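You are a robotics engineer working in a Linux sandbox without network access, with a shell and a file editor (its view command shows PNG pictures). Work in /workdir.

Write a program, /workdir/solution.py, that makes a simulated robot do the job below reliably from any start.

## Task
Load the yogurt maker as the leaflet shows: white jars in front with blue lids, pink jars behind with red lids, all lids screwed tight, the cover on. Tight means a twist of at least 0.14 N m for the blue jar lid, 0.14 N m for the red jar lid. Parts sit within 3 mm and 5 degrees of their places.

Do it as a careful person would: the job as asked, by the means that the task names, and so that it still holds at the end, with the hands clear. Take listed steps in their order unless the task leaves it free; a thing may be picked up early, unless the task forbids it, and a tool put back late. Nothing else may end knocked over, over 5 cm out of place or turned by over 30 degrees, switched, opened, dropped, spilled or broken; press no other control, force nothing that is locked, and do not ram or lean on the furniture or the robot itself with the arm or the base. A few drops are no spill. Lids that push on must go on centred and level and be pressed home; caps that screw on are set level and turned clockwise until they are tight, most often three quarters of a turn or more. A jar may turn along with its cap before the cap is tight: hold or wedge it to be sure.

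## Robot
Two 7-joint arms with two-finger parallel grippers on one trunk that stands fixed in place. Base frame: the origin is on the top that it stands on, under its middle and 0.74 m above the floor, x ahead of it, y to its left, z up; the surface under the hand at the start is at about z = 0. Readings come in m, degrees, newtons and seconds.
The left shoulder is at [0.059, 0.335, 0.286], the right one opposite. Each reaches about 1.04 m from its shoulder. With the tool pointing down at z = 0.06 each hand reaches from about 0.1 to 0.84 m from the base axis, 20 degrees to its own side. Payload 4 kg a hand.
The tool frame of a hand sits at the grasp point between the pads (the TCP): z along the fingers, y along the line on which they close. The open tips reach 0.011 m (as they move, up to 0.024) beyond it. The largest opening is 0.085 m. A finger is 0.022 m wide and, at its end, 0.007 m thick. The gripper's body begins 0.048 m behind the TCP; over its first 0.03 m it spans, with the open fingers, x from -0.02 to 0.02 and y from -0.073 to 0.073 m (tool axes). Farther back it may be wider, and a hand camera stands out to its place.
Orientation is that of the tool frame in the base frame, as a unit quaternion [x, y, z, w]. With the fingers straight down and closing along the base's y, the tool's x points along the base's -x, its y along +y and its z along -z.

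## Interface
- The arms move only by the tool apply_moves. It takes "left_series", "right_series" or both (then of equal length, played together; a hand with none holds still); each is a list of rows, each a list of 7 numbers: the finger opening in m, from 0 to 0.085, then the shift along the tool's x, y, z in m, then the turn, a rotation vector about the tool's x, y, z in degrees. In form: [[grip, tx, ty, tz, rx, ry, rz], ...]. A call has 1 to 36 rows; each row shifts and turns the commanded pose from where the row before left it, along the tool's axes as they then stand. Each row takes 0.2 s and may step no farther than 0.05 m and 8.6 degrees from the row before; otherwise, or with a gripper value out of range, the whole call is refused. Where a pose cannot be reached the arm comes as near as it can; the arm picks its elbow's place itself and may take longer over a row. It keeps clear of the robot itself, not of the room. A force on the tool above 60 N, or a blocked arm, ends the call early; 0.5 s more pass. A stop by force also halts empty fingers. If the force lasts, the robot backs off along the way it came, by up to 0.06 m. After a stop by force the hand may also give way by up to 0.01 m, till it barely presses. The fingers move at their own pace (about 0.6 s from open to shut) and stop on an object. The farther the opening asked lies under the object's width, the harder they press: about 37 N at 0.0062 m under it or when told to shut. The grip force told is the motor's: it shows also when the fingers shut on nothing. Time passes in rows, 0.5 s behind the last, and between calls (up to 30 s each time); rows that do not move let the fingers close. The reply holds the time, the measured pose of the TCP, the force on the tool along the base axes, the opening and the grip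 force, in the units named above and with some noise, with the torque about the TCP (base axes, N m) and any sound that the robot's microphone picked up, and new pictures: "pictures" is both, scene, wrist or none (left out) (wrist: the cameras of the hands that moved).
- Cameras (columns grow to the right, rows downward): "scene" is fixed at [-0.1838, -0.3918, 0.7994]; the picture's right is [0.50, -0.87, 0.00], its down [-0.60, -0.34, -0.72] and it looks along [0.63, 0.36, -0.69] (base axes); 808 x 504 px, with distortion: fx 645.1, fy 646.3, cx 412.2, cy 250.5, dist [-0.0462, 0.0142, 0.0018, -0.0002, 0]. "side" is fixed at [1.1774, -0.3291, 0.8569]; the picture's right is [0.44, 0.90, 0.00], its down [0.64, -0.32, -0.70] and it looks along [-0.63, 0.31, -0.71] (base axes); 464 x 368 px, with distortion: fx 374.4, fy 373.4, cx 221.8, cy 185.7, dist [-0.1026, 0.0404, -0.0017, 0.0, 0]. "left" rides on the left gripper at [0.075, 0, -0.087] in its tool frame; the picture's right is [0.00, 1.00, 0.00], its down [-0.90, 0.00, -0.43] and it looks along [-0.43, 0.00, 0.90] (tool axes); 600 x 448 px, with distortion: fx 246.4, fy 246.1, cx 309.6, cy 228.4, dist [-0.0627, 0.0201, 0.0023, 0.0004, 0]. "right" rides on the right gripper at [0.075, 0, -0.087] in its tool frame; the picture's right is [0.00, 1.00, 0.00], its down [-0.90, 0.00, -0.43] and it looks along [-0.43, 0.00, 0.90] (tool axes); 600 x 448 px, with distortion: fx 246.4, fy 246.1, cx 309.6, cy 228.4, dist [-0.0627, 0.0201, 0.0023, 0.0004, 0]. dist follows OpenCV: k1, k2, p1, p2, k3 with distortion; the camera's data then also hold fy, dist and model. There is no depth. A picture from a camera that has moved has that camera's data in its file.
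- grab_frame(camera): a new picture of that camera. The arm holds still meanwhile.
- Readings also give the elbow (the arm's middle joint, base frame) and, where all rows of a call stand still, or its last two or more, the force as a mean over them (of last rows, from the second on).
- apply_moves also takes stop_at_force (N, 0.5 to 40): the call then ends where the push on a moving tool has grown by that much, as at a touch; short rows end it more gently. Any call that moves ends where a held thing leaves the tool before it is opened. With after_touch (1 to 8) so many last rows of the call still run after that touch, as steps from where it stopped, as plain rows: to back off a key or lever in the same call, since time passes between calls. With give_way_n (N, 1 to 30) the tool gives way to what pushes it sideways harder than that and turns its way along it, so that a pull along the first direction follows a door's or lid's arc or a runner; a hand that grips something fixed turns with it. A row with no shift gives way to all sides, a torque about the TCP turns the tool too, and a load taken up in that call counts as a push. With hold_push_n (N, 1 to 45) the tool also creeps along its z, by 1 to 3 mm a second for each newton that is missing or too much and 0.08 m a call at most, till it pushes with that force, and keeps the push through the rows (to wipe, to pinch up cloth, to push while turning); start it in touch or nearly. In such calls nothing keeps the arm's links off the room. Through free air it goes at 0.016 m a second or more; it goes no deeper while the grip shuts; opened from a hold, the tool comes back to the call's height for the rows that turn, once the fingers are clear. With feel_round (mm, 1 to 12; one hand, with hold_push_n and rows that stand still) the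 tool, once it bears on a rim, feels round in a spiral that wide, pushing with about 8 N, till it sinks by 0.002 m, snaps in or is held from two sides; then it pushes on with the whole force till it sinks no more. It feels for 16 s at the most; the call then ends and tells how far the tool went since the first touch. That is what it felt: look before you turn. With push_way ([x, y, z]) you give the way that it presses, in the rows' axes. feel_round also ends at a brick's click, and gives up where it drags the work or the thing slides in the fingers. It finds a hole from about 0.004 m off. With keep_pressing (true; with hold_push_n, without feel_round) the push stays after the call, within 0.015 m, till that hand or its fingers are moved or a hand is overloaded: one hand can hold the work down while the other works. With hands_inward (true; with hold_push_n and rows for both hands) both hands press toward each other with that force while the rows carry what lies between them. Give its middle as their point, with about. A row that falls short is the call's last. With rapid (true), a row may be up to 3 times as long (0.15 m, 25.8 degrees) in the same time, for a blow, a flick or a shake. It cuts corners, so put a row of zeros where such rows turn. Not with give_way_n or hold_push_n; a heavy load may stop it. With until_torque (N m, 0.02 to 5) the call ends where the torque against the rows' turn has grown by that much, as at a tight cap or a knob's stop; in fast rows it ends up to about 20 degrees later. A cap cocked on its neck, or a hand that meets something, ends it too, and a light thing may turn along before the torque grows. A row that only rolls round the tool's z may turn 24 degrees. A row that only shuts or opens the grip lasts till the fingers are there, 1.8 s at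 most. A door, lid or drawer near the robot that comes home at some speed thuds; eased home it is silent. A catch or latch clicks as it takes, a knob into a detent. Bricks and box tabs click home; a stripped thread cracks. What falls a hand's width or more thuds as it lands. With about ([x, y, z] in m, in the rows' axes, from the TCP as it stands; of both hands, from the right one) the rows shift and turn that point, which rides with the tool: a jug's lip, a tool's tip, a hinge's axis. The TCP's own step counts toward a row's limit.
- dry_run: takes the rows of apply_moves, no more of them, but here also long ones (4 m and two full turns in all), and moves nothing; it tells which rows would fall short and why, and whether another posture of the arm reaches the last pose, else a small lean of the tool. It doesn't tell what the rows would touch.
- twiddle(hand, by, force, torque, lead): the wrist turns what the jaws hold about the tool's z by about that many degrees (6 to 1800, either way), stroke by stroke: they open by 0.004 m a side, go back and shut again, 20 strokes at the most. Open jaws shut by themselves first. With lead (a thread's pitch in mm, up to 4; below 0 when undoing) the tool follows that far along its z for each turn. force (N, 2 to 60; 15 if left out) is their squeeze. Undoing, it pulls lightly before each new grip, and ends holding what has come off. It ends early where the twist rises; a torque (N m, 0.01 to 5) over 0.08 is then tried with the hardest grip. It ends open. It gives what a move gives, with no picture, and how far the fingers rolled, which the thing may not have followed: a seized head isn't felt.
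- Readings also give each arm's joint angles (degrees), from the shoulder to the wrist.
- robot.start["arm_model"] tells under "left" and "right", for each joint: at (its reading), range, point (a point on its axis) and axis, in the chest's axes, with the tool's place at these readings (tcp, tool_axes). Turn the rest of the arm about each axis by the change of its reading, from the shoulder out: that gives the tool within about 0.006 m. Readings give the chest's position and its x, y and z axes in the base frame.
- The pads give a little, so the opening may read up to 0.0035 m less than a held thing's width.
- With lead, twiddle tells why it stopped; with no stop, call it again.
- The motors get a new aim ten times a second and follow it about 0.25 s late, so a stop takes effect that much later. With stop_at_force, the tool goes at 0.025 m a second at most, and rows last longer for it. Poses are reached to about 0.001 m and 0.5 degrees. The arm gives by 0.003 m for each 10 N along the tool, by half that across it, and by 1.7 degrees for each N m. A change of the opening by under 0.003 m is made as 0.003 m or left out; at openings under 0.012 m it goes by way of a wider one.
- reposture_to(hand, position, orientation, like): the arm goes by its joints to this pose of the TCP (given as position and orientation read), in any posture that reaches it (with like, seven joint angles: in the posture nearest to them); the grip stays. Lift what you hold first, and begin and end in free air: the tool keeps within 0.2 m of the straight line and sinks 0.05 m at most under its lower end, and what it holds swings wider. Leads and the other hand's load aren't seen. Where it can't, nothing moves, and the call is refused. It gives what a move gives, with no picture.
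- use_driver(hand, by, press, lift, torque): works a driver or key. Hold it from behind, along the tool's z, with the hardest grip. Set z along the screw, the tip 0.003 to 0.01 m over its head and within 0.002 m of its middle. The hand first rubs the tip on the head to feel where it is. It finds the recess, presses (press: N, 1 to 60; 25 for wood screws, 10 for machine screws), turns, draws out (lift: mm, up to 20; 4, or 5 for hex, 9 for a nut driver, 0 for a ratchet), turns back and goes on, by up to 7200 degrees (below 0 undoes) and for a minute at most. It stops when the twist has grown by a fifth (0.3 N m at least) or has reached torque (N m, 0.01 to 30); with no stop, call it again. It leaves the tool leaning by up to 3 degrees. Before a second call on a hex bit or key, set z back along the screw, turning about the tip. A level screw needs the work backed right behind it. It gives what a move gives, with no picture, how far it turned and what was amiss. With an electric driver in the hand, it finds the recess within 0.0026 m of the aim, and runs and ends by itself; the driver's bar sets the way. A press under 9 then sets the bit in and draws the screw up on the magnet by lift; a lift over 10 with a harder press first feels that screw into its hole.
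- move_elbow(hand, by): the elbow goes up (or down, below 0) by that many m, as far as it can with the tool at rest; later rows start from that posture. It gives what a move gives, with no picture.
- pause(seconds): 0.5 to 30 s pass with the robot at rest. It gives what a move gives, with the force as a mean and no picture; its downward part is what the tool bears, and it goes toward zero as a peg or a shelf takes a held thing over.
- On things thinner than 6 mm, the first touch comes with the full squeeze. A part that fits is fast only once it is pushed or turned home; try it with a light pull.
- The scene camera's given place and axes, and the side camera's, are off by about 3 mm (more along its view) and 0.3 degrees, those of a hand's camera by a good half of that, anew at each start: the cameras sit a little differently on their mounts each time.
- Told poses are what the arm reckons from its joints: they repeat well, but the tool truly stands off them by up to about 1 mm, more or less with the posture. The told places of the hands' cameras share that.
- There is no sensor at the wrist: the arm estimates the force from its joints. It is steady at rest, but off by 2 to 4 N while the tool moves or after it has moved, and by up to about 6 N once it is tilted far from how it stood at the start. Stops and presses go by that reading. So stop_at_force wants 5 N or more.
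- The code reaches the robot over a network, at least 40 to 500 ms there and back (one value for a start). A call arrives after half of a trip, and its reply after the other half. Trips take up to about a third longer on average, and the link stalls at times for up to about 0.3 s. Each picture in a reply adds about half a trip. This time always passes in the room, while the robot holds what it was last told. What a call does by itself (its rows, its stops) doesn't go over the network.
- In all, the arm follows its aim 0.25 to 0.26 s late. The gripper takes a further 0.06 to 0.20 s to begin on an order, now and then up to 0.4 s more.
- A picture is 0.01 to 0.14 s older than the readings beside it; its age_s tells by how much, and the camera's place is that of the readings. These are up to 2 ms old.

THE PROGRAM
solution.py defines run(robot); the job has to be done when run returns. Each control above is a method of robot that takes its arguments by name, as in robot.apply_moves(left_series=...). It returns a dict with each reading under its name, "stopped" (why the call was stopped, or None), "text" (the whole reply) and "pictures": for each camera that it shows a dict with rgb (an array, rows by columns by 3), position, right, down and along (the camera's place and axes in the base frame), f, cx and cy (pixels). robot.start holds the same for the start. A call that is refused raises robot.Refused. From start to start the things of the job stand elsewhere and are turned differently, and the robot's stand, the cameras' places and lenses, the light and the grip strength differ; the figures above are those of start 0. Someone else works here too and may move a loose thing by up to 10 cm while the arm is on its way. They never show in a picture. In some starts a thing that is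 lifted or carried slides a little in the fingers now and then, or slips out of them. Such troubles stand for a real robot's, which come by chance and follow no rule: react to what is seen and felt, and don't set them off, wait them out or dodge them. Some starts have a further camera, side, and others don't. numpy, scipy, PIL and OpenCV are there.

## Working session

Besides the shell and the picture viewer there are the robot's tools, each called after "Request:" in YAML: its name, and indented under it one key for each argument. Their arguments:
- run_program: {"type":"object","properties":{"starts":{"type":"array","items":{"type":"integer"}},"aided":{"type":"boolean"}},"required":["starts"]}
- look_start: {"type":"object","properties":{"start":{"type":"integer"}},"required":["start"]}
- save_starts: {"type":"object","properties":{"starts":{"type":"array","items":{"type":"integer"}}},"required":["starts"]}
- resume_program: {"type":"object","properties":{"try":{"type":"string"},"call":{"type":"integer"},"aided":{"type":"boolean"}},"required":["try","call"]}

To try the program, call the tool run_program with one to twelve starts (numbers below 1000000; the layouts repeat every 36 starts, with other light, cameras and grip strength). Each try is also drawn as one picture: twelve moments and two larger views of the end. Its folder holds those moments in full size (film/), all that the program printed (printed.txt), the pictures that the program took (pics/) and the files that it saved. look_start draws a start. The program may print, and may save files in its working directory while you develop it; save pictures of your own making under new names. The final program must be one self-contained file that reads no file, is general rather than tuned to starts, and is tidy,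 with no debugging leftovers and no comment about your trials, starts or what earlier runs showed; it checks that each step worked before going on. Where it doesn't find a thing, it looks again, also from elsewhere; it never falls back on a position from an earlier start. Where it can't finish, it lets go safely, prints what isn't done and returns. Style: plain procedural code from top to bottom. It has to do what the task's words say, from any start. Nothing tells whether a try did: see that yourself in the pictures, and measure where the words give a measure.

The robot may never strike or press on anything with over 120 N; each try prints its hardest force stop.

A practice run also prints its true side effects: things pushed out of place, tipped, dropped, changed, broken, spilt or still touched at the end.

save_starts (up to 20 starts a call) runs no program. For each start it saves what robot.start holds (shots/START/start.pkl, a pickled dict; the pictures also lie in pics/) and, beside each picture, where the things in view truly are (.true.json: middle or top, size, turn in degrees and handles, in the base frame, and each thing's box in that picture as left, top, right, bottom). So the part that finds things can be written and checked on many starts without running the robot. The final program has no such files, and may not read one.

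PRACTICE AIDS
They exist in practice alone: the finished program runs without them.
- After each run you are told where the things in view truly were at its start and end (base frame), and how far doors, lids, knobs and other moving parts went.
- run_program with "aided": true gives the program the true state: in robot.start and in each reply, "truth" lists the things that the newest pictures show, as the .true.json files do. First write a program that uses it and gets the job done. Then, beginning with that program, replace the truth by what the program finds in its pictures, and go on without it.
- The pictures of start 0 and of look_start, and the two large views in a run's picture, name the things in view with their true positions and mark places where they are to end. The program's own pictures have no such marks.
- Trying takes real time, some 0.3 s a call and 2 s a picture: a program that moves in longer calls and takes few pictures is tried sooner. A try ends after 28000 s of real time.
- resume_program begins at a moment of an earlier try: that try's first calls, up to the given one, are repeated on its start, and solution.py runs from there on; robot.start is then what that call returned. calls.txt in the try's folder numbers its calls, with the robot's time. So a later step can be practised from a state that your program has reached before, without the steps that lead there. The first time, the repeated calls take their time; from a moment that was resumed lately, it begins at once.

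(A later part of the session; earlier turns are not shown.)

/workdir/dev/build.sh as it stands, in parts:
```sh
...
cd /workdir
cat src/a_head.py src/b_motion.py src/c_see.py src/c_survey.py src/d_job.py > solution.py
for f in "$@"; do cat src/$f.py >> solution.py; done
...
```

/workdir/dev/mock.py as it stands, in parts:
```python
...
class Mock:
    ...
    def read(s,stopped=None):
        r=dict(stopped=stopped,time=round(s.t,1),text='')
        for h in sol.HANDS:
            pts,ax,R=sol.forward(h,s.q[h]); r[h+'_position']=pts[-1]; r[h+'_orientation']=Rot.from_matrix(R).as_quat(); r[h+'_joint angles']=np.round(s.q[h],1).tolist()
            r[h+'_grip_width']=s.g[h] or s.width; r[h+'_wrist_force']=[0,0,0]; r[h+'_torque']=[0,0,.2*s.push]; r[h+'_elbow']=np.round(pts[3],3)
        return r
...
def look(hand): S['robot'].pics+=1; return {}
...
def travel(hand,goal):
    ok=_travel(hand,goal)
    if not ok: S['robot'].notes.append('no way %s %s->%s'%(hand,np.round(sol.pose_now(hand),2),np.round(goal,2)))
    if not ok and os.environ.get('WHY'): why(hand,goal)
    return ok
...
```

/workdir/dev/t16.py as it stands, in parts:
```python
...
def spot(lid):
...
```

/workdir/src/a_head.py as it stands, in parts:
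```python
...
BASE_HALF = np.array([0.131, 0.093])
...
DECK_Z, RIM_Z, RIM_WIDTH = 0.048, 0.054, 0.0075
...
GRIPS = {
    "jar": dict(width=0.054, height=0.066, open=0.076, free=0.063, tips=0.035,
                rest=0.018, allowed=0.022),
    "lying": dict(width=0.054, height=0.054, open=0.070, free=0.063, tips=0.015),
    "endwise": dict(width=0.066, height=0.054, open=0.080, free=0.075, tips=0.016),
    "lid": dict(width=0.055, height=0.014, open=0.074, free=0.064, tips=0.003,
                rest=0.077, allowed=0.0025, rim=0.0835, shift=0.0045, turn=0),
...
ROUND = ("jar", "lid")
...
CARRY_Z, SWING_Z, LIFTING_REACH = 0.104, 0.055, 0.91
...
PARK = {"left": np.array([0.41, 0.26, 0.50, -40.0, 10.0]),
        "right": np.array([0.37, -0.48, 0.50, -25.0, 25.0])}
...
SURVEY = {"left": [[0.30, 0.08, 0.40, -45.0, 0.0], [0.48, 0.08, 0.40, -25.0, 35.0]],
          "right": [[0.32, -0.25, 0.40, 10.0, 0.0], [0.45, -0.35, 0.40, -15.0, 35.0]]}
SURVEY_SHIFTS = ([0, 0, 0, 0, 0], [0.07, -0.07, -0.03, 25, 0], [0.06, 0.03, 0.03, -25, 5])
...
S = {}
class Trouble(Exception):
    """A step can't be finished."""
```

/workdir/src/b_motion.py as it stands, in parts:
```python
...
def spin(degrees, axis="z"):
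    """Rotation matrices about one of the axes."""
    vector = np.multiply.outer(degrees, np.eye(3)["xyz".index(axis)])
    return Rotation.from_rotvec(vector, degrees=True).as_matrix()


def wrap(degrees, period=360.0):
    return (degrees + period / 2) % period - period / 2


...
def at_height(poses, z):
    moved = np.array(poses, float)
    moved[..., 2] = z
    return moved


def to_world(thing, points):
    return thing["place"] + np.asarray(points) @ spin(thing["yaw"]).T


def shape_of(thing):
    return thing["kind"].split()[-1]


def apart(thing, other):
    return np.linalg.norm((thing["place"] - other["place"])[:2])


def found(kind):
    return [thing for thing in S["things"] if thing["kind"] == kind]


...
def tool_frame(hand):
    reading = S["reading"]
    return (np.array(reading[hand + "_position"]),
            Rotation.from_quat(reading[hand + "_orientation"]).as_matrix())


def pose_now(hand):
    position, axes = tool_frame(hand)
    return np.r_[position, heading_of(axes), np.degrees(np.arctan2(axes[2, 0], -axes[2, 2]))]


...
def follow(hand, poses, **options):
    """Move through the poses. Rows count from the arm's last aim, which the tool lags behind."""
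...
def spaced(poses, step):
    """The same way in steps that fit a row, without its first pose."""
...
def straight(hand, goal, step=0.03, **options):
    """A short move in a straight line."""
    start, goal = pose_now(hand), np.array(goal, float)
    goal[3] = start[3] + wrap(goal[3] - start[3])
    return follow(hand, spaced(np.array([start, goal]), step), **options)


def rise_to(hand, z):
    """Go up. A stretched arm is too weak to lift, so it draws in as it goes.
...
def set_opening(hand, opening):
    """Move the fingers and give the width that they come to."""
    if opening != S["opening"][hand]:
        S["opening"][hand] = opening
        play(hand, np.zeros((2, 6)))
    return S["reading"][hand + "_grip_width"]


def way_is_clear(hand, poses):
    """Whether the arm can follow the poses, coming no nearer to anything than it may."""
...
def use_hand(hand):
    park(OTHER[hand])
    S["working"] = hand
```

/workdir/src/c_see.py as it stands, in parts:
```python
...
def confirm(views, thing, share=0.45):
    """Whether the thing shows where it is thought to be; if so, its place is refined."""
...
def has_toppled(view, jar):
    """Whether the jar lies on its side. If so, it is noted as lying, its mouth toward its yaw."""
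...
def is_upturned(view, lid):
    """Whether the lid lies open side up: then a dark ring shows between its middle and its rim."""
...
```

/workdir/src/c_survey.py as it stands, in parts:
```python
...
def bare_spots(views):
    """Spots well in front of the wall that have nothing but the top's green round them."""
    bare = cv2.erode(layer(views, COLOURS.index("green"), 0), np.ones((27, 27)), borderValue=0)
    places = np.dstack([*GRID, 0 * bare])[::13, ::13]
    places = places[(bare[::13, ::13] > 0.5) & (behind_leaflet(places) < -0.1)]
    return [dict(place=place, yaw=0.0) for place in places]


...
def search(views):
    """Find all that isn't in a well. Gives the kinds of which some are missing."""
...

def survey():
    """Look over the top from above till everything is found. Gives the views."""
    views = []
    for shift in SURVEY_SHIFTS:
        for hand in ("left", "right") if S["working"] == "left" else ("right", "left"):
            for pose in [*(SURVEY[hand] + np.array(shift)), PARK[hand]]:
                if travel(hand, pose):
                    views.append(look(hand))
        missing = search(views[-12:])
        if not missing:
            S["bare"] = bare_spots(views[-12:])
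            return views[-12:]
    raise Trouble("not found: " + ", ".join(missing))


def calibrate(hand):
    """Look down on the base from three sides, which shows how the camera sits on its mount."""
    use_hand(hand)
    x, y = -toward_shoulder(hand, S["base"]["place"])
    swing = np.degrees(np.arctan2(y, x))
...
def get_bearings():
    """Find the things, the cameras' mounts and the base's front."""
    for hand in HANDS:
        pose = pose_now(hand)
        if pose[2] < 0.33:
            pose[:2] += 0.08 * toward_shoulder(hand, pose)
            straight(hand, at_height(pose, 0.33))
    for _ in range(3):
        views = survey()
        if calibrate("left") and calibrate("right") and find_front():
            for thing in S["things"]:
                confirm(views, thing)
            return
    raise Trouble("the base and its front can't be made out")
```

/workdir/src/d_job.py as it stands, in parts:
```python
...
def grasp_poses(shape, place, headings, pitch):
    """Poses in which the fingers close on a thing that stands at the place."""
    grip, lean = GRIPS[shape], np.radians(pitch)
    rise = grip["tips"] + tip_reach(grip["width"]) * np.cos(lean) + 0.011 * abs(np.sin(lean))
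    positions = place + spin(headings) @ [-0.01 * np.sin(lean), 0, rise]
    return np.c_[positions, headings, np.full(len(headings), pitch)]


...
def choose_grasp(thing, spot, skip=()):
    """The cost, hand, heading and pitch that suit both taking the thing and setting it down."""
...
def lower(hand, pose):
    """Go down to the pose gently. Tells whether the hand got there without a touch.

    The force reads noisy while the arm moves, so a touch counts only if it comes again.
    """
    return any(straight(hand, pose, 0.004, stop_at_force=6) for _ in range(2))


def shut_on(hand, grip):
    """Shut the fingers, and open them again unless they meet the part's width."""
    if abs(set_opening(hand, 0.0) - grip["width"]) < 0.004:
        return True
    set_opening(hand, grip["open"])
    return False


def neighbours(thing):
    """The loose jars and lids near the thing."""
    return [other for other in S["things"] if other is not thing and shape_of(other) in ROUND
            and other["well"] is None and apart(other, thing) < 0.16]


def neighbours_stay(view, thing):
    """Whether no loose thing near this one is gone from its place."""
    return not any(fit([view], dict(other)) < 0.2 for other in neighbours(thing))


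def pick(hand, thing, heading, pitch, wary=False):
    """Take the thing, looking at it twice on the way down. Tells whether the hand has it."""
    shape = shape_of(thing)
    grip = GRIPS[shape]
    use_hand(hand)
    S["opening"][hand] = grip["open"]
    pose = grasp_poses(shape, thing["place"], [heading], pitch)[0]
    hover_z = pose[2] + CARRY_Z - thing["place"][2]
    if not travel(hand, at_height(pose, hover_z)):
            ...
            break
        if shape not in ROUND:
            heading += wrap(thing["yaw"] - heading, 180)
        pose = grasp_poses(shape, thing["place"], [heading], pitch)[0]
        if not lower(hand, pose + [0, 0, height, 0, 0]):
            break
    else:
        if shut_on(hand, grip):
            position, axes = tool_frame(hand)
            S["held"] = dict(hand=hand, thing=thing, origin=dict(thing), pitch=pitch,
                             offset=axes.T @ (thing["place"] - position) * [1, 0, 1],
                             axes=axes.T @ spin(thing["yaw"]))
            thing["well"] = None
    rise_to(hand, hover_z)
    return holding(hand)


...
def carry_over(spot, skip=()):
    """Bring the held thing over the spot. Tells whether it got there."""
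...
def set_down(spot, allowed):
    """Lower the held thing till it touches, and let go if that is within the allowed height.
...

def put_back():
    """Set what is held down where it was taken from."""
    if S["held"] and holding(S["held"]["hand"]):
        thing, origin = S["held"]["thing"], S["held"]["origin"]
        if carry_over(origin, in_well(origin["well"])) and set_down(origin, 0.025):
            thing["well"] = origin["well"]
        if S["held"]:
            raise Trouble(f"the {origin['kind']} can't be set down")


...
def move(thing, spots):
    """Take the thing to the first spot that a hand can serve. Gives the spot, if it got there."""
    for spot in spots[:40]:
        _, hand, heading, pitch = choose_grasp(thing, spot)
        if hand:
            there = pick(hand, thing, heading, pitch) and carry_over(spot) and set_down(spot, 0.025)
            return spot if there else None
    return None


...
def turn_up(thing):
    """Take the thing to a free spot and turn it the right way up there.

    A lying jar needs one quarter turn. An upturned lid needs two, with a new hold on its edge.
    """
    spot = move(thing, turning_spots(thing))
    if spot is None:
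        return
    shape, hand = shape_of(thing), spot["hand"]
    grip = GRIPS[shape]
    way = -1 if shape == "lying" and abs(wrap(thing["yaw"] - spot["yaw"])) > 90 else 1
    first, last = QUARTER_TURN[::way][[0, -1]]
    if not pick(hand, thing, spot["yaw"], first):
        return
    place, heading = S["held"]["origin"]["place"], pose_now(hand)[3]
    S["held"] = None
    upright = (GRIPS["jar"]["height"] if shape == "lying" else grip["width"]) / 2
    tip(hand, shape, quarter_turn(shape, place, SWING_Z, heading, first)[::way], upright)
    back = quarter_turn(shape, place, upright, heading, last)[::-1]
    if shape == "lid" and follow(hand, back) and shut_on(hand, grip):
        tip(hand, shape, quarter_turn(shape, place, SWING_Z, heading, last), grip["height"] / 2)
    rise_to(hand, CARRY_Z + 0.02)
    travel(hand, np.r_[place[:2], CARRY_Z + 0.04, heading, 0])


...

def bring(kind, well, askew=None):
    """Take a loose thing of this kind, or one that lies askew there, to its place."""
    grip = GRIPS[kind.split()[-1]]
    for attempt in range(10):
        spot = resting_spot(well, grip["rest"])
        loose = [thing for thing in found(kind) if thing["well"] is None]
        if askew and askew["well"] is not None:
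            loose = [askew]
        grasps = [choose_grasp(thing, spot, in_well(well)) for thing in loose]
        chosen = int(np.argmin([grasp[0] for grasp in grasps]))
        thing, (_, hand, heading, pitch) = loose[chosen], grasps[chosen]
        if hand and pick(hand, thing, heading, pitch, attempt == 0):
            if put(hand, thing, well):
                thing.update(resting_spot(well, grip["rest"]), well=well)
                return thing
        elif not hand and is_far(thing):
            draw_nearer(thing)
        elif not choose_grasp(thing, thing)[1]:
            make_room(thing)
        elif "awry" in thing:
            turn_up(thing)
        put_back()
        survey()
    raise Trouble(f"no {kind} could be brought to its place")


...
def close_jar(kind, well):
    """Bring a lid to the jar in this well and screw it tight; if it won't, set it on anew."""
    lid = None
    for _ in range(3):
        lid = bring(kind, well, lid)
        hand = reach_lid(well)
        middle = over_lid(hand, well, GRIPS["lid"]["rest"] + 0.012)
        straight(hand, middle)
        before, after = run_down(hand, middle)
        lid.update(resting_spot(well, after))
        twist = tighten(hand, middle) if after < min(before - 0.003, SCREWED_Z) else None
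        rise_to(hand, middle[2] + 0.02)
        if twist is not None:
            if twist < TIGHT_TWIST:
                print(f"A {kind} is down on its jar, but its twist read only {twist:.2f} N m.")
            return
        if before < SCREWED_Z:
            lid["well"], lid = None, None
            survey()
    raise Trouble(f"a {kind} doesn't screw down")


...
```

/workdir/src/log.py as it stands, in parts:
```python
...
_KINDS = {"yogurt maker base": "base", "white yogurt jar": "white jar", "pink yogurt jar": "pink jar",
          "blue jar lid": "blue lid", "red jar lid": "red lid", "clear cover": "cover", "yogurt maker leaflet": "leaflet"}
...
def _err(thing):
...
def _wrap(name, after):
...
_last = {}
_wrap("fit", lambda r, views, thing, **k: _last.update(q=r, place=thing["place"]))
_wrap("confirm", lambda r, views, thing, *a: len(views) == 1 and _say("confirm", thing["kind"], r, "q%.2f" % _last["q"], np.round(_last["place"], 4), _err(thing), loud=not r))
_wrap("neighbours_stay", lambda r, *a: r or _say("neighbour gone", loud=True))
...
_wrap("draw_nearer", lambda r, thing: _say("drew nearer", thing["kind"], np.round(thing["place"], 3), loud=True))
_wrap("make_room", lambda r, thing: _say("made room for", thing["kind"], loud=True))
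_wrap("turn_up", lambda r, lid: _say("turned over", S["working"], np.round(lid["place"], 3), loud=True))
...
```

View /workdir/dev/a.png

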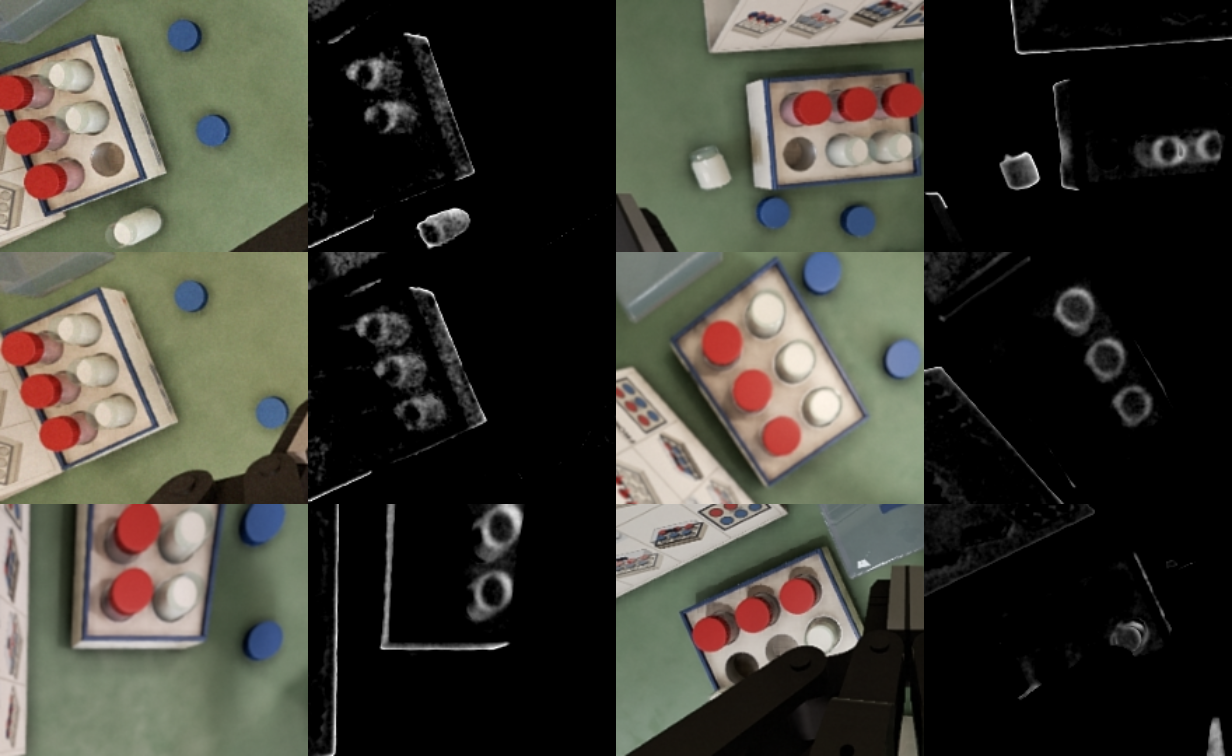

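```bash
cd /workdir; rm -rf dev/src_038; cp -r src dev/src_038; python3 - <<'E'
p='src/a_head.py'; s=open(p).read()
s=s.replace('''    "lid": dict(width=0.055''','''    "stray": dict(width=0.06, height=0.08, open=0.085, free=0.085, tips=0.035),
    "lid": dict(width=0.055''')
open(p,'w').write(s)

p='src/c_survey.py'; s=open(p).read()
s=s.replace('''def survey():
    """Look over the top from above till everything is found. Gives the views."""
    views = []
    for shift in SURVEY_SHIFTS:
        for hand in ("left", "right") if S["working"] == "left" else ("right", "left"):
            for pose in [*(SURVEY[hand] + np.array(shift)), PARK[hand]]:
                if travel(hand, pose):
                    views.append(look(hand))
        missing = search(views[-12:])
        if not missing:
            S["bare"] = bare_spots(views[-12:])
            return views[-12:]
    raise Trouble("not found: " + ", ".join(missing))
''','''def survey():
    """Look over the top from above till all is found. Gives the views and what is missing."""
    views = []
    for shift in SURVEY_SHIFTS:
        for hand in ("left", "right") if S["working"] == "left" else ("right", "left"):
            S["opening"][hand] = 0.085
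            for pose in [*(SURVEY[hand] + np.array(shift)), PARK[hand]]:
                if travel(hand, pose):
                    views.append(look(hand))
        missing = search(views[-12:])
        if not missing:
            break
    S["bare"] = bare_spots(views[-12:])
    return views, missing


def stray_middle(views, kind):
    return None
''')
s=s.replace('''        views = survey()
        if calibrate("left")''','''        views, missing = survey()
        if missing:
            raise Trouble("not found: " + ", ".join(missing))
        if calibrate("left")''')
open(p,'w').write(s)

p='src/d_job.py'; s=open(p).read()
a=s.index('def shut_on'); b=s.index('def neighbours(')
s=s[:a]+'''def shut_on(hand, shape):
    """Shut the fingers, and open them again unless they meet the part's width."""
    grip = GRIPS[shape]
    if abs(set_opening(hand, 0.0) - grip["width"]) < (0.05 if shape == "stray" else 0.004):
        return True
    set_opening(hand, grip["open"])
    return False


'''+s[b:]
a=s.index('def pick('); b=s.index('            position, axes = tool_frame(hand)\n            S["held"] = dict(')
s=s[:a]+'''def looks_right(hand, thing, close, wary):
    """Whether the thing is where and as it should be. If it is the wrong way up, it is awry."""
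    view, shape = look(hand), shape_of(thing)
    if not close and shape == "jar" and has_toppled(view, thing):
        thing["awry"] = True
        return False
    if not confirm([view], thing, 0.3 if close else 0.45):
        return False
    if close and shape == "lid" and "awry" not in thing and is_upturned(view, thing):
        thing["awry"] = True
        return False
    return close or not wary or neighbours_stay(view, thing)


def pick(hand, thing, heading, pitch, wary=False):
    """Take the thing, looking at it twice on the way down. Tells whether the hand has it."""
    shape = shape_of(thing)
    grip = GRIPS[shape]
    use_hand(hand)
    S["opening"][hand] = grip["open"]
    pose = grasp_poses(shape, thing["place"], [heading], pitch)[0]
    hover_z = pose[2] + CARRY_Z - thing["place"][2]
    if not travel(hand, at_height(pose, hover_z)):
        S["missed"].append(((hand, pitch), thing["place"]))
        return False
    for height in (grip["height"] - grip["tips"] + 0.008, 0):
        if shape != "stray" and not looks_right(hand, thing, height == 0, wary):
            break
        if shape not in ROUND:
            heading += wrap(thing["yaw"] - heading, 180)
        pose = grasp_poses(shape, thing["place"], [heading], pitch)[0]
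        if not lower(hand, pose + [0, 0, height, 0, 0]):
            break
    else:
        if shut_on(hand, shape):
'''+s[b:]
s=s.replace("follow(hand, back) and shut_on(hand, grip)","follow(hand, back) and shut_on(hand, shape)")
s=s.replace("carry_over(spot) and set_down(spot, 0.025)\n","carry_over(spot) and set_down(spot, 0.06)\n")
s=s.replace('''def bring(kind, well, askew=None):''','''def fetch_stray(kind, middle, turn):
    """Take a part by its middle, however it lies, and set it down on a bare spot."""
    tips = middle[2] - GRIPS[kind.split()[-1]]["height"] / 5
    tips = max(tips, RIM_Z + 0.002 if middle[2] > 0.04 else 0.003)
    place = np.r_[middle[:2], tips - GRIPS["stray"]["tips"]]
    strays = [dict(kind=kind + " stray", place=place, yaw=turn + more, well=None)
              for more in (0, 15, 90, 105)]
    stray = min(strays, key=lambda stray: choose_grasp(stray, stray)[0])
    spots = [dict(spot, place=spot["place"] - [0, 0, 0.03]) for spot in S["bare"]]
    move(stray, sorted(spots, key=lambda spot: apart(spot, stray)))


def take_stock():
    """Put back what is held, and find all anew. A part that fell on something is fetched down."""
    for attempt in range(7):
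        put_back()
        views, missing = survey()
        if not missing:
            return
        middle = stray_middle(views, missing[0]) if missing[0].endswith(ROUND) else None
        if middle is None:
            break
        fetch_stray(missing[0], middle, 30 * attempt)
    raise Trouble("not found on the top: " + ", ".join(missing))


def bring(kind, well, askew=None):''')
s=s.replace('''        put_back()
        survey()
    raise Trouble(f"no {kind}''','''        take_stock()
    raise Trouble(f"no {kind}''')
s=s.replace('''                break
        survey()
''','''                break
        take_stock()
''')
s=s.replace('''            lid["well"], lid = None, None
            survey()
''','''            lid["well"], lid = None, None
            take_stock()
''')
open(p,'w').write(s)
p='src/log.py'; s=open(p).read()
s=s.replace('''_wrap("make_room",''','''_wrap("stray_middle", lambda r, views, kind: _say("STRAY", kind, r if r is None else np.round(r, 3), loud=True))
_wrap("make_room",''')
s=s.replace('''np.round(_last["place"], 4), _err(thing), loud=not r))''','''np.round(_last["place"], 4), _err(thing), loud=not r))''')
open(p,'w').write(s)
E
grep -n "survey()" src/d_job.py
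cat > src/force3.py <<'E'


# ---- development: drop parts over the base, and fetch them by the truth
_dropped = set()
_put = put
_loud = _say
_vision = stray_middle
_TRUTH_ONLY = True


def _say(*a, loud=False):
    _loud(*a, loud=loud and a[0] in ("TEXT",) and "thud" not in a[1])


def close_jar(kind, well):
    bring(kind, well)


def stray_middle(views, kind):
    seen = {}
    for e in S["robot"].log[-45:]:
        for t in (e["reply"].get("truth") or []) if e["reply"]["cams"] else []:
            if _KINDS.get(t["name"]) == kind and all(np.linalg.norm(o["place"][:2] - t["centre"][:2]) > 0.008 or abs(o["place"][2] - t["foot_top_z"][0]) > 0.012 for o in found(kind)):
                seen = t
    mine = _vision(views, kind)
    _say("TRUE", kind, seen.get("centre"), seen.get("tilt"), "err", None if mine is None or not seen else np.round((mine - seen["centre"]) * 1e3))
    if not _TRUTH_ONLY:
        return mine
    return np.array(seen["centre"]) if seen and seen["centre"][2] > 0 else None


def put(hand, thing, well):
    key = (id(S["robot"]), thing["kind"], well)
    if key in _dropped or well is None or (thing["kind"] != "white jar" and well % 3 == 1):
        return _put(hand, thing, well)
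    _dropped.add(key)
    rng = np.random.default_rng(int(abs(thing["place"][0]) * 1e6))
    near = (thing["place"] - S["base"]["place"]) @ spin(S["base"]["yaw"])
    for _ in range(10):
        at = np.clip(near[:2], -BASE_HALF, BASE_HALF) * rng.uniform(0.3, 1.0, 2)
        if carry_over(dict(place=to_world(S["base"], [*at, 0.07]), yaw=0.0)) or not S["held"]:
            break
    turn = np.r_[0, 0, 0, 0, rng.uniform(-20, 20)]
    if way_is_clear(hand, spaced(np.array([pose_now(hand), pose_now(hand) + turn]), 0.03)):
        straight(hand, pose_now(hand) + turn)
    S["held"] = None
    set_opening(hand, 0.07)
    rise_to(hand, 0.22)
    _say("DROP", thing["kind"])
    return False


STEPS = STEPS[:4]
E
sed -i 's/^def search(views):\n//' dev/mock.py; dev/build.sh log force3; python3 dev/mock.py 0 17 | cut -c1-200
```

```text
341:        views, missing = survey()
0 cpu 10 sim 1064 rep 20 el 4 ey 0.337   
17 cpu 11 sim 1083 rep 19 el 1 ey 0.337   
```

Request:
run_program:
  starts: [72,74,76,89,101,107,82,86]
  aided: true

```text
start 72: the program ran to its end; ended at 1628 s after 767 calls; force stops 0; side effects: none; picture: runs/039_start72/film.png
truly, at the start (base frame, m): yogurt maker base middle [0.475, 0.054, 0.027], turned 0.0 degrees; white yogurt jar middle [0.298, -0.07, 0.033], turned -5.0 degrees; white yogurt jar middle [0.225, 0.07, 0.033], turned -4.0 degrees; white yogurt jar middle [0.133, -0.012, 0.033], turned -12.0 degrees; pink yogurt jar middle [0.301, 0.089, 0.033], turned -2.0 degrees; pink yogurt jar middle [0.214, -0.067, 0.033], turned -14.0 degrees; pink yogurt jar middle [0.092, 0.119, 0.033], turned -3.0 degrees; clear cover middle [0.829, 0.082, 0.039], turned -5.0 degrees; blue jar lid middle [0.4, -0.106,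 0.007], turned 6.0 degrees; blue jar lid middle [0.561, -0.145, 0.007], turned 115.0 degrees; blue jar lid middle [0.719, -0.085, 0.007], turned 5.0 degrees; red jar lid middle [0.475, -0.095, 0.007], turned 0.0 degrees; red jar lid middle [0.644, -0.111, 0.007], turned 4.0 degrees; red jar lid middle [0.843, -0.111, 0.007], turned 82.0 degrees; yogurt maker leaflet middle [0.595, 0.339, 0.133], turned 1.0 degrees
truly, at the end (base frame, m): yogurt maker base middle [0.488, 0.055, 0.027], turned 1.0 degrees; white yogurt jar middle [0.298, -0.07, 0.033], turned -5.0 degrees; white yogurt jar middle [0.225, 0.07, 0.033], turned -4.0 degrees; white yogurt jar middle [0.133, -0.012, 0.033], turned -12.0 degrees; pink yogurt jar middle [0.563, 0.095, 0.051], turned 5.0 degrees; pink yogurt jar middle [0.411, 0.091, 0.051], turned 61.0 degrees; pink yogurt jar middle [0.486, 0.093, 0.051], turned -10.0 degrees; clear cover middle [0.829, 0.082, 0.039], turned -5.0 degrees; blue jar lid middle [0.4, -0.106, 0.007], turned 6.0 degrees; blue jar lid middle [0.561, -0.145, 0.007], turned 115.0 degrees; blue jar lid middle [0.719, -0.085, 0.007], turned 5.0 degrees; red jar lid middle [0.488, 0.017, 0.037], turned -4.0 degrees; red jar lid middle [0.563, 0.095, 0.084], turned 78.0 degrees; red jar lid middle [0.486, 0.093, 0.084], turned 113.0 degrees
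Stopped: not found on the top: red lid. Not done: red lid, white jar, white jar, white jar, blue lid, blue lid, blue lid.

start 74: the program ran to its end; ended at 2589 s after 1178 calls; force stops 0; side effects: none; picture: runs/039_start74/film.png
truly, at the start (base frame, m): yogurt maker base middle [0.495, -0.167, 0.027], turned -40.0 degrees; white yogurt jar middle [0.267, -0.099, 0.033], turned -72.0 degrees; white yogurt jar middle [0.251, 0.03, 0.033], turned -41.0 degrees; white yogurt jar middle [0.112, 0.022, 0.033], turned -45.0 degrees; pink yogurt jar middle [0.387, 0.031, 0.033], turned -26.0 degrees; pink yogurt jar middle [0.145, -0.127, 0.033], turned -40.0 degrees; pink yogurt jar middle [0.339, 0.173, 0.033], turned -38.0 degrees; clear cover middle [0.69, -0.384, 0.039], turned -42.0 degrees; blue jar lid middle [0.233, -0.204, 0.007], turned -49.0 degrees; blue jar lid middle [0.416, -0.312, 0.007], turned -68.0 degrees; blue jar lid middle [0.447, -0.493, 0.007], turned -59.0 degrees; red jar lid middle [0.363, -0.247, 0.007], turned -44.0 degrees; red jar lid middle [0.347, -0.364, 0.007], turned -50.0 degrees; red jar lid middle [0.595, -0.519, 0.007], turned -31.0 degrees; yogurt maker leaflet middle [0.636, 0.044, 0.133], turned -43.0 degrees
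truly, at the end (base frame, m): yogurt maker base middle [0.496, -0.166, 0.027], turned -40.0 degrees; white yogurt jar middle [0.471, -0.194, 0.051], turned 92.0 degrees; white yogurt jar middle [0.528, -0.245, 0.051], turned -48.0 degrees; white yogurt jar middle [0.412, -0.147, 0.051], turned -140.0 degrees; pink yogurt jar middle [0.578, -0.185, 0.051], turned -5.0 degrees; pink yogurt jar middle [0.52, -0.136, 0.051], turned 4.0 degrees; pink yogurt jar middle [0.461, -0.088, 0.051], turned -121.0 degrees; clear cover middle [0.69, -0.384, 0.039], turned -42.0 degrees; blue jar lid middle [0.412, -0.147, 0.084], turned 27.0 degrees; blue jar lid middle [0.528, -0.245, 0.084], turned -94.0 degrees; blue jar lid middle [0.471, -0.194, 0.084], turned -40.0 degrees; red jar lid middle [0.461, -0.088, 0.084], turned 153.0 degrees; red jar lid middle [0.52, -0.136, 0.084], turned -60.0 degrees; red jar lid middle [0.578, -0.185, 0.084], turned -86.0 degrees

start 76: the program ran to its end; ended at 2730 s after 1215 calls; force stops 0; side effects: none; picture: runs/039_start76/film.png
truly, at the start (base frame, m): yogurt maker base middle [0.511, 0.077, 0.027], turned 1.0 degrees; white yogurt jar middle [0.293, -0.095, 0.033], turned 15.0 degrees; white yogurt jar middle [0.212, 0.13, 0.033], turned -11.0 degrees; white yogurt jar middle [0.115, -0.115, 0.033], turned 28.0 degrees; pink yogurt jar middle [0.315, 0.122, 0.033], turned -32.0 degrees; pink yogurt jar middle [0.199, -0.105, 0.033], turned 6.0 degrees; pink yogurt jar middle [0.17, 0.04, 0.033], turned -2.0 degrees; clear cover middle [0.814, 0.048, 0.039], turned -3.0 degrees; blue jar lid middle [0.388, -0.104, 0.007], turned 4.0 degrees; blue jar lid middle [0.557, -0.13, 0.007], turned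 -5.0 degrees; blue jar lid middle [0.681, -0.186, 0.007], turned 10.0 degrees; red jar lid middle [0.466, -0.09, 0.007], turned -4.0 degrees; red jar lid middle [0.706, -0.1, 0.007], turned 25.0 degrees; red jar lid middle [0.789, -0.13, 0.007], turned 179.0 degrees; yogurt maker leaflet middle [0.6, 0.312, 0.133], turned -4.0 degrees
truly, at the end (base frame, m): yogurt maker base middle [0.512, 0.077, 0.027], turned 1.0 degrees; white yogurt jar middle [0.511, 0.039, 0.051], turned 180.0 degrees; white yogurt jar middle [0.436, 0.037, 0.051], turned -151.0 degrees; white yogurt jar middle [0.588, 0.041, 0.051], turned 37.0 degrees; pink yogurt jar middle [0.51, 0.115, 0.051], turned -30.0 degrees; pink yogurt jar middle [0.586, 0.117, 0.051], turned 37.0 degrees; pink yogurt jar middle [0.434, 0.113, 0.051], turned -60.0 degrees; clear cover middle [0.814, 0.048, 0.039], turned -3.0 degrees; blue jar lid middle [0.588, 0.041, 0.084], turned 19.0 degrees; blue jar lid middle [0.511, 0.039, 0.084], turned -2.0 degrees; blue jar lid middle [0.549, 0.078, 0.066], turned 62.0 degrees; red jar lid middle [0.586, 0.117, 0.084], turned 115.0 degrees; red jar lid middle [0.434, 0.113, 0.084], turned -29.0 degrees; red jar lid middle [0.51, 0.115, 0.084], turned -164.0 degrees
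Stopped: not found on the top: blue lid. Not done: blue lid.

start 89: the program ran to its end; ended at 1497 s after 748 calls; force stops 0; side effects: none; picture: runs/039_start89/film.png
truly, at the start (base frame, m): yogurt maker base middle [0.435, -0.241, 0.027], turned -88.0 degrees; white yogurt jar middle [0.317, -0.058, 0.033], turned -84.0 degrees; white yogurt jar middle [0.518, 0.037, 0.033], turned -91.0 degrees; white yogurt jar middle [0.239, 0.066, 0.033], turned -107.0 degrees; pink yogurt jar middle [0.545, -0.053, 0.033], turned -92.0 degrees; pink yogurt jar middle [0.209, -0.038, 0.033], turned -63.0 degrees; pink yogurt jar middle [0.382, 0.124, 0.033], turned -93.0 degrees; clear cover middle [0.438, -0.566, 0.039], turned -83.0 degrees; blue jar lid middle [0.256, -0.147, 0.007], turned -101.0 degrees; blue jar lid middle [0.226, -0.31, 0.007], turned -118.0 degrees; blue jar lid middle [0.196, -0.478, 0.007], turned -103.0 degrees; red jar lid middle [0.247, -0.225, 0.007], turned -93.0 degrees; red jar lid middle [0.285, -0.464, 0.007], turned -69.0 degrees; red jar lid middle [0.242, -0.613, 0.007], turned -66.0 degrees; yogurt maker leaflet middle [0.674, -0.335, 0.133], turned -85.0 degrees
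truly, at the end (base frame, m): yogurt maker base middle [0.435, -0.241, 0.027], turned -88.0 degrees; white yogurt jar middle [0.317, -0.058, 0.033], turned -84.0 degrees; white yogurt jar middle [0.509, -0.199, 0.086], turned -95.0 degrees; white yogurt jar middle [0.239, 0.066, 0.033], turned -107.0 degrees; pink yogurt jar middle [0.477, -0.314, 0.051], turned 157.0 degrees; pink yogurt jar middle [0.473, -0.24, 0.051], turned -68.0 degrees; pink yogurt jar middle [0.469, -0.162, 0.052], turned -97.0 degrees; clear cover middle [0.438, -0.566, 0.039], turned -83.0 degrees; blue jar lid middle [0.256, -0.147, 0.007], turned -101.0 degrees; blue jar lid middle [0.226, -0.31, 0.007], turned -118.0 degrees; blue jar lid middle [0.196, -0.478, 0.007], turned -103.0 degrees; red jar lid middle [0.468, -0.162, 0.085], turned -35.0 degrees; red jar lid middle [0.473, -0.24, 0.084], turned 8.0 degrees; red jar lid middle [0.477, -0.314, 0.084], turned 42.0 degrees
Stopped: not found on the top: white jar. Not done: white jar, white jar, white jar, blue lid, blue lid, blue lid.

start 101: the program ran to its end; ended at 2371 s after 1206 calls; force stops 0; side effects: none; picture: runs/039_start101/film.png
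truly, at the start (base frame, m): yogurt maker base middle [0.345, -0.221, 0.027], turned -91.0 degrees; white yogurt jar middle [0.201, -0.01, 0.033], turned -59.0 degrees; white yogurt jar middle [0.466, 0.074, 0.033], turned -99.0 degrees; white yogurt jar middle [0.139, 0.148, 0.033], turned -98.0 degrees; pink yogurt jar middle [0.346, -0.028, 0.033], turned -96.0 degrees; pink yogurt jar middle [0.284, 0.081, 0.033], turned -58.0 degrees; pink yogurt jar middle [0.455, 0.199, 0.033], turned -120.0 degrees; clear cover middle [0.382, -0.522, 0.039], turned -99.0 degrees; blue jar lid middle [0.186, -0.099, 0.007], turned -96.0 degrees; blue jar lid middle [0.204, -0.258, 0.007], turned -97.0 degrees; blue jar lid middle [0.138, -0.43, 0.007], turned -76.0 degrees; red jar lid middle [0.203, -0.184, 0.007], turned -91.0 degrees; red jar lid middle [0.198, -0.349, 0.007], turned -99.0 degrees; red jar lid middle [0.135, -0.528, 0.007], turned -101.0 degrees; yogurt maker leaflet middle [0.614, -0.106, 0.133], turned -90.0 degrees
truly, at the end (base frame, m): yogurt maker base middle [0.345, -0.221, 0.027], turned -91.0 degrees; white yogurt jar middle [0.307, -0.221, 0.051], turned -110.0 degrees; white yogurt jar middle [0.307, -0.296, 0.051], turned -78.0 degrees; white yogurt jar middle [0.308, -0.145, 0.051], turned -92.0 degrees; pink yogurt jar middle [0.381, -0.298, 0.051], turned -97.0 degrees; pink yogurt jar middle [0.384, -0.146, 0.051], turned 18.0 degrees; pink yogurt jar middle [0.384, -0.221, 0.051], turned -167.0 degrees; clear cover middle [0.382, -0.522, 0.039], turned -99.0 degrees; blue jar lid middle [0.307, -0.221, 0.084], turned -94.0 degrees; blue jar lid middle [0.307, -0.296, 0.084], turned -134.0 degrees; blue jar lid middle [0.308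, -0.145, 0.084], turned 44.0 degrees; red jar lid middle [0.384, -0.221, 0.084], turned -137.0 degrees; red jar lid middle [0.384, -0.146, 0.084], turned 134.0 degrees; red jar lid middle [0.381, -0.298, 0.084], turned -140.0 degrees

start 107: the program ran to its end; ended at 1452 s after 669 calls; force stops 0; side effects: none; picture: runs/039_start107/film.png
truly, at the start (base frame, m): yogurt maker base middle [0.616, 0.098, 0.027], turned -177.0 degrees; white yogurt jar middle [0.4, -0.006, 0.033], turned -8.0 degrees; white yogurt jar middle [0.328, 0.178, 0.033], turned 3.0 degrees; white yogurt jar middle [0.368, -0.134, 0.033], turned -16.0 degrees; pink yogurt jar middle [0.4, 0.094, 0.033], turned 7.0 degrees; pink yogurt jar middle [0.307, 0.018, 0.033], turned -7.0 degrees; pink yogurt jar middle [0.221, 0.19, 0.033], turned 24.0 degrees; clear cover middle [0.928, 0.075, 0.039], turned 3.0 degrees; blue jar lid middle [0.48, -0.113, 0.007], turned -52.0 degrees; blue jar lid middle [0.661, -0.081, 0.007], turned 6.0 degrees; blue jar lid middle [0.694, -0.205, 0.007], turned -101.0 degrees; red jar lid middle [0.579, -0.093, 0.007], turned -18.0 degrees; red jar lid middle [0.748, -0.119, 0.007], turned 17.0 degrees; red jar lid middle [0.941, -0.086, 0.007], turned 18.0 degrees; yogurt maker leaflet middle [0.619, 0.325, 0.133], turned 3.0 degrees
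truly, at the end (base frame, m): yogurt maker base middle [0.616, 0.098, 0.027], turned -177.0 degrees; white yogurt jar middle [0.4, -0.006, 0.033], turned -8.0 degrees; white yogurt jar middle [0.328, 0.178, 0.033], turned 3.0 degrees; white yogurt jar middle [0.368, -0.134, 0.033], turned -16.0 degrees; pink yogurt jar middle [0.619, 0.06, 0.051], turned 24.0 degrees; pink yogurt jar middle [0.694, 0.064, 0.051], turned 52.0 degrees; pink yogurt jar middle [0.542, 0.056, 0.051], turned 79.0 degrees; clear cover middle [0.928, 0.075, 0.039], turned 3.0 degrees; blue jar lid middle [0.48, -0.113, 0.007], turned -52.0 degrees; blue jar lid middle [0.661, -0.081, 0.007], turned 6.0 degrees; blue jar lid middle [0.694, -0.205, 0.007], turned -101.0 degrees; red jar lid middle [0.694, 0.064, 0.084], turned -65.0 degrees; red jar lid middle [0.619, 0.06, 0.084], turned 25.0 degrees; red jar lid middle [0.765, 0.067, 0.028], turned 168.0 degrees
Stopped: not found on the top: red lid. Not done: red lid, white jar, white jar, white jar, blue lid, blue lid, blue lid.

start 82: the program ran to its end; ended at 2316 s after 1164 calls; force stops 0; side effects: none; picture: runs/039_start82/film.png
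truly, at the start (base frame, m): yogurt maker base middle [0.386, 0.087, 0.027], turned -1.0 degrees; white yogurt jar middle [0.191, -0.006, 0.033], turned -9.0 degrees; white yogurt jar middle [0.128, 0.11, 0.033], turned 1.0 degrees; white yogurt jar middle [0.084, -0.115, 0.033], turned 26.0 degrees; pink yogurt jar middle [0.206, 0.12, 0.033], turned 4.0 degrees; pink yogurt jar middle [0.179, -0.107, 0.033], turned 30.0 degrees; pink yogurt jar middle [0.045, 0.144, 0.033], turned 38.0 degrees; clear cover middle [0.673, 0.054, 0.039], turned -1.0 degrees; blue jar lid middle [0.266, -0.104, 0.007], turned -95.0 degrees; blue jar lid middle [0.458, -0.094, 0.007], turned -1.0 degrees; blue jar lid middle [0.635, -0.129, 0.007], turned -9.0 degrees; red jar lid middle [0.359, -0.127, 0.007], turned 17.0 degrees; red jar lid middle [0.452, -0.171, 0.007], turned -6.0 degrees; red jar lid middle [0.752, -0.119, 0.007], turned 9.0 degrees; yogurt maker leaflet middle [0.466, 0.315, 0.133], turned 4.0 degrees
truly, at the end (base frame, m): 
Stopped: the right arm finds no way to its resting place. Not done: blue lid.

start 86: the program ran to its end; ended at 1943 s after 972 calls; force stops 0; side effects: none; picture: runs/039_start86/film.png
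truly, at the start (base frame, m): yogurt maker base middle [0.453, -0.16, 0.027], turned -41.0 degrees; white yogurt jar middle [0.226, -0.12, 0.033], turned -54.0 degrees; white yogurt jar middle [0.26, 0.03, 0.033], turned -25.0 degrees; white yogurt jar middle [0.102, 0.052, 0.033], turned -15.0 degrees; pink yogurt jar middle [0.347, 0.0, 0.033], turned -49.0 degrees; pink yogurt jar middle [0.126, -0.136, 0.033], turned -26.0 degrees; pink yogurt jar middle [0.177, 0.113, 0.033], turned -63.0 degrees; clear cover middle [0.696, -0.377, 0.039], turned -43.0 degrees; blue jar lid middle [0.245, -0.21, 0.007], turned -40.0 degrees; blue jar lid middle [0.376, -0.332, 0.007], turned -39.0 degrees; blue jar lid middle [0.347, -0.442, 0.007], turned -15.0 degrees; red jar lid middle [0.323, -0.252, 0.007], turned -41.0 degrees; red jar lid middle [0.491, -0.422, 0.007], turned -36.0 degrees; red jar lid middle [0.61, -0.533, 0.007], turned -11.0 degrees; yogurt maker leaflet middle [0.584, 0.068, 0.133], turned -53.0 degrees
truly, at the end (base frame, m): yogurt maker base middle [0.453, -0.16, 0.027], turned -41.0 degrees; white yogurt jar middle [0.332, 0.098, 0.033], turned 68.0 degrees; white yogurt jar middle [0.486, -0.238, 0.051], turned -159.0 degrees; white yogurt jar middle [0.428, -0.189, 0.051], turned -57.0 degrees; pink yogurt jar middle [0.535, -0.182, 0.051], turned 23.0 degrees; pink yogurt jar middle [0.478, -0.131, 0.051], turned -22.0 degrees; pink yogurt jar middle [0.421, -0.083, 0.051], turned -138.0 degrees; clear cover middle [0.696, -0.377, 0.039], turned -43.0 degrees; blue jar lid middle [0.245, -0.21, 0.007], turned -40.0 degrees; blue jar lid middle [0.374, -0.332, 0.007], turned -41.0 degrees; blue jar lid middle [0.347, -0.442, 0.007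], turned -15.0 degrees; red jar lid middle [0.478, -0.131, 0.084], turned 31.0 degrees; red jar lid middle [0.421, -0.083, 0.084], turned 56.0 degrees; red jar lid middle [0.535, -0.182, 0.084], turned -30.0 degrees
Stopped: no white jar could be brought to its place. Not done: white jar, blue lid, blue lid, blue lid.
```

```bash
cd /workdir; for r in runs/039_*; do echo "== $r"; grep -E "DROP|TRUE|PICK.*stray|turned over|no travel|made room|not felt|PUT False" $r/events.txt | awk '{ $2=""; print }' | sed -E 's/ err None//; s/ (jar|lid)//g; s/\[([0-9]+) +/\1:/; s/PICK (True|False) [a-z]+ stray/\1/; s/TRUE [a-z]+ /@/; s/turned over.*/turn/; s/PUT False.*//; s/ +/ /g' | grep -v '^[0-9]*:$' | tr '\n' ';' | sed 's/;[0-9]*:DROP/\nDROP/g' | cut -c1-330; echo; done
```

```text
== runs/039_start101
55:DROP pink;97:@[0.318, -0.148, 0.066] 43;102:True left 285 45 0.0576
DROP pink;209:@[0.299, -0.141, 0.066] 46;214:True left 285 0 0.0576
DROP red;302:@[0.255, -0.3, 0.061] 0;307:True left 285 15 0.0544
DROP red;421:@[0.305, -0.316, 0.053] 1;427:True right 0 -15 0.0544
DROP white;523:turn
DROP white;603:@[0.313, -0.153, 0.066] 62;608:True left 0 15 0.08;644:made room for white lying endwise;689:turn
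DROP white;773:@[0.303, -0.135, 0.066] 50;778:True left 0 15 0.056
DROP blue;867:@[0.263, -0.101, 0.061] 180;872:True left 285 15 0.0548;933:turn;1007:turn
DROP blue;1069:made room for blue;1083:made room for blue;1097:made room for blue;1111:made room for blue;1125:made room for blue;1139:made room for blue;1153:made room for blue;1167:made room for blue;

== runs/039_start107
50:DROP pink;90:@[0.544, 0.139, 0.066] 33;95:True left 0 15 0.0601;156:no travel right [0.496 0.125 0.159 0. 0. ];158:no travel right [0.51 0.122 0.159 0. 0. ];160:no travel right [0.521 0.186 0.159 0. 0. ];162:no travel right [0.507 0.15 0.159 0. 0. ];164:no travel right [0.516 0.154 0.159 0. 0. ]
DROP pink;206:@[0.563, 0.154, 0.079] 1;211:True left 0 0 0.0531
DROP red;300:@[0.585, 0.015, 0.06] 15;306:True right 90 15 0.0548
DROP red;417:@[0.765, 0.067, 0.028] 112;460:@[0.765, 0.067, 0.028] 112;502:@[0.765, 0.067, 0.028] 112;543:@[0.765, 0.067, 0.028] 112;585:@[0.765, 0.067, 0.028] 112;627:@[0.765, 0.067, 0.028] 112;669:@[0.765, 0.067, 0.028] 112;

== runs/039_start72
52:DROP pink;93:@[0.405, 0.012, 0.067] 78;99:True right 90 0 0.0804;169:turn
DROP pink;251:@[0.353, -0.031, 0.087] 0;256:True left 285 0 0.054
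DROP red;345:@[0.543, -0.023, 0.059] 15;352:False right 15 0 0.0;393:@[0.546, -0.01, 0.056] 15;399:True right 30 0 0.056
DROP red;509:@[0.475, 0.016, 0.041] 32;516:False right 90 0 0.0852;558:@[0.488, 0.017, 0.037] 27;600:@[0.488, 0.017, 0.037] 27;641:@[0.488, 0.017, 0.037] 27;683:@[0.488, 0.017, 0.037] 27;725:@[0.488, 0.017, 0.037] 27;767:@[0.488, 0.017, 0.037] 27;

== runs/039_start74
51:DROP pink;94:@[0.461, -0.1, 0.066] 51;101:True right 15 15 0.0519
DROP pink;223:@[0.462, -0.039, 0.079] 77;228:True left 285 15 0.078;283:turn
DROP red;386:@[0.544, -0.284, 0.059] 12;392:True right 15 15 0.0547
DROP red;502:@[0.429, -0.197, 0.058] 9;507:True left 270 0 0.0547
DROP white;602:@[0.397, -0.115, 0.084] 15;608:True right 15 15 0.0584
DROP white;692:@[0.421, -0.139, 0.066] 50;698:True right 15 15 0.0584;746:turn
DROP white;833:turn
DROP blue;912:@[0.537, -0.28, 0.073] 89;918:True right 285 15 0.0545;992:turn;1046:turn
DROP blue;1144:turn;

== runs/039_start76
53:DROP pink;94:@[0.447, 0.039, 0.066] 52;99:True left 285 0 0.0796;181:turn
DROP pink;254:@[0.468, 0.031, 0.079] 0;259:True left 285 0 0.0532
DROP red;349:@[0.467, -0.001, 0.059] 13;354:True left 0 0 0.0564
DROP red;462:@[0.562, 0.046, 0.053] 0;468:True right 90 0 0.0548
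DROP white;558:@[0.445, 0.043, 0.066] 53;563:True left 270 0 0.0772
DROP white;653:@[0.469, 0.034, 0.079] 0;658:True left 285 0 0.0536;726:no travel right [0.392 0.116 0.161 0. 0. ];728:no travel right [0.419 0.097 0.161 0. 0. ];730:no travel right [0.455 0.133 0.161 0. 0. ];732:no travel right [0.419 0.127 0.161 0. 0. ];734:no travel right [0.434 0.129 0.161 0. 0. ];736:no travel right [0.416 0
DROP white;779:turn;823:turn
DROP blue
DROP blue;965:@[0.549, 0.078, 0.066] 151;1007:@[0.549, 0.078, 0.066] 151;1049:@[0.549, 0.078, 0.066] 151;1091:@[0.549, 0.078, 0.066] 151;1132:@[0.549, 0.078, 0.066] 151;1174:@[0.549, 0.078, 0.066] 151;1215:@[0.549, 0.078, 0.066] 151;

== runs/039_start82
47:DROP pink;97:turn
DROP pink;194:@[0.321, 0.094, 0.079] 0;200:True right 15 0 0.0536
DROP red;286:@[0.373, 0.063, 0.053] 1;291:True left 270 0 0.0548
DROP red;420:@[0.461, 0.046, 0.044] 56;425:True left 285 0 0.0496
DROP white;521:@[0.299, 0.053, 0.066] 53;526:True left 270 0 0.0804;578:turn
DROP white;661:@[0.31, 0.062, 0.066] 50;666:True left 270 -15 0.0545;703:made room for white lying;749:turn
DROP white;835:@[0.303, 0.049, 0.067] 80;876:@[0.303, 0.049, 0.067] 80;882:True right 45 0 0.0592;935:turn
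DROP blue;1016:@[0.339, 0.005, 0.06] 16;1021:True left 270 0 0.0548
DROP blue;1131:@[0.442, 0.016, 0.076] 66;1137:True right 90 45 0.0156;1145:no travel right [ 0.32 -0.25 0.4 10. 0. ];1145:no travel right [ 0.45 -0.35 0.4 -15. 35. ];1145:no travel right [ 0.37 -0.48 0.5 -25. 25. ];1152:no travel right [ 4.52e-01 -4.10e-02 1.28e-01 9.00e+01 0.00e+00];1152:no travel right [ 0.32 -0.25 0.4 10. 0. 

== runs/039_start86
47:DROP pink;88:@[0.36, -0.07, 0.087] 0;94:True right 90 0 0.0536
DROP pink;198:@[0.377, -0.13, 0.066] 47;203:True left 285 0 0.0564
DROP red
DROP red;354:@[0.448, -0.232, 0.053] 180;360:True right 15 15 0.0548;420:turn
DROP white;504:@[0.374, -0.136, 0.068] 104;510:True right 15 0 0.0571;564:turn
DROP white;721:@[0.378, -0.142, 0.067] 69;726:True left 270 0 0.08;763:made room for white lying endwise;800:turn;837:turn;886:turn
DROP white;959:turn;

== runs/039_start89
46:DROP pink;87:@[0.484, -0.186, 0.079] 0;93:True right 15 0 0.054
DROP pink;192:@[0.409, -0.18, 0.079] 0;197:True left 285 0 0.0536
DROP red;287:@[0.377, -0.235, 0.055] 13;293:True right 0 -15 0.0548
DROP red;401:@[0.404, -0.296, 0.053] 0;407:True right 0 -15 0.0548
DROP white;499:@[0.509, -0.199, 0.086] 13;541:@[0.509, -0.199, 0.086] 13;581:@[0.509, -0.199, 0.086] 13;623:@[0.509, -0.199, 0.086] 13;665:@[0.509, -0.199, 0.086] 13;707:@[0.509, -0.199, 0.086] 13;748:@[0.509, -0.199, 0.086] 13;
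```

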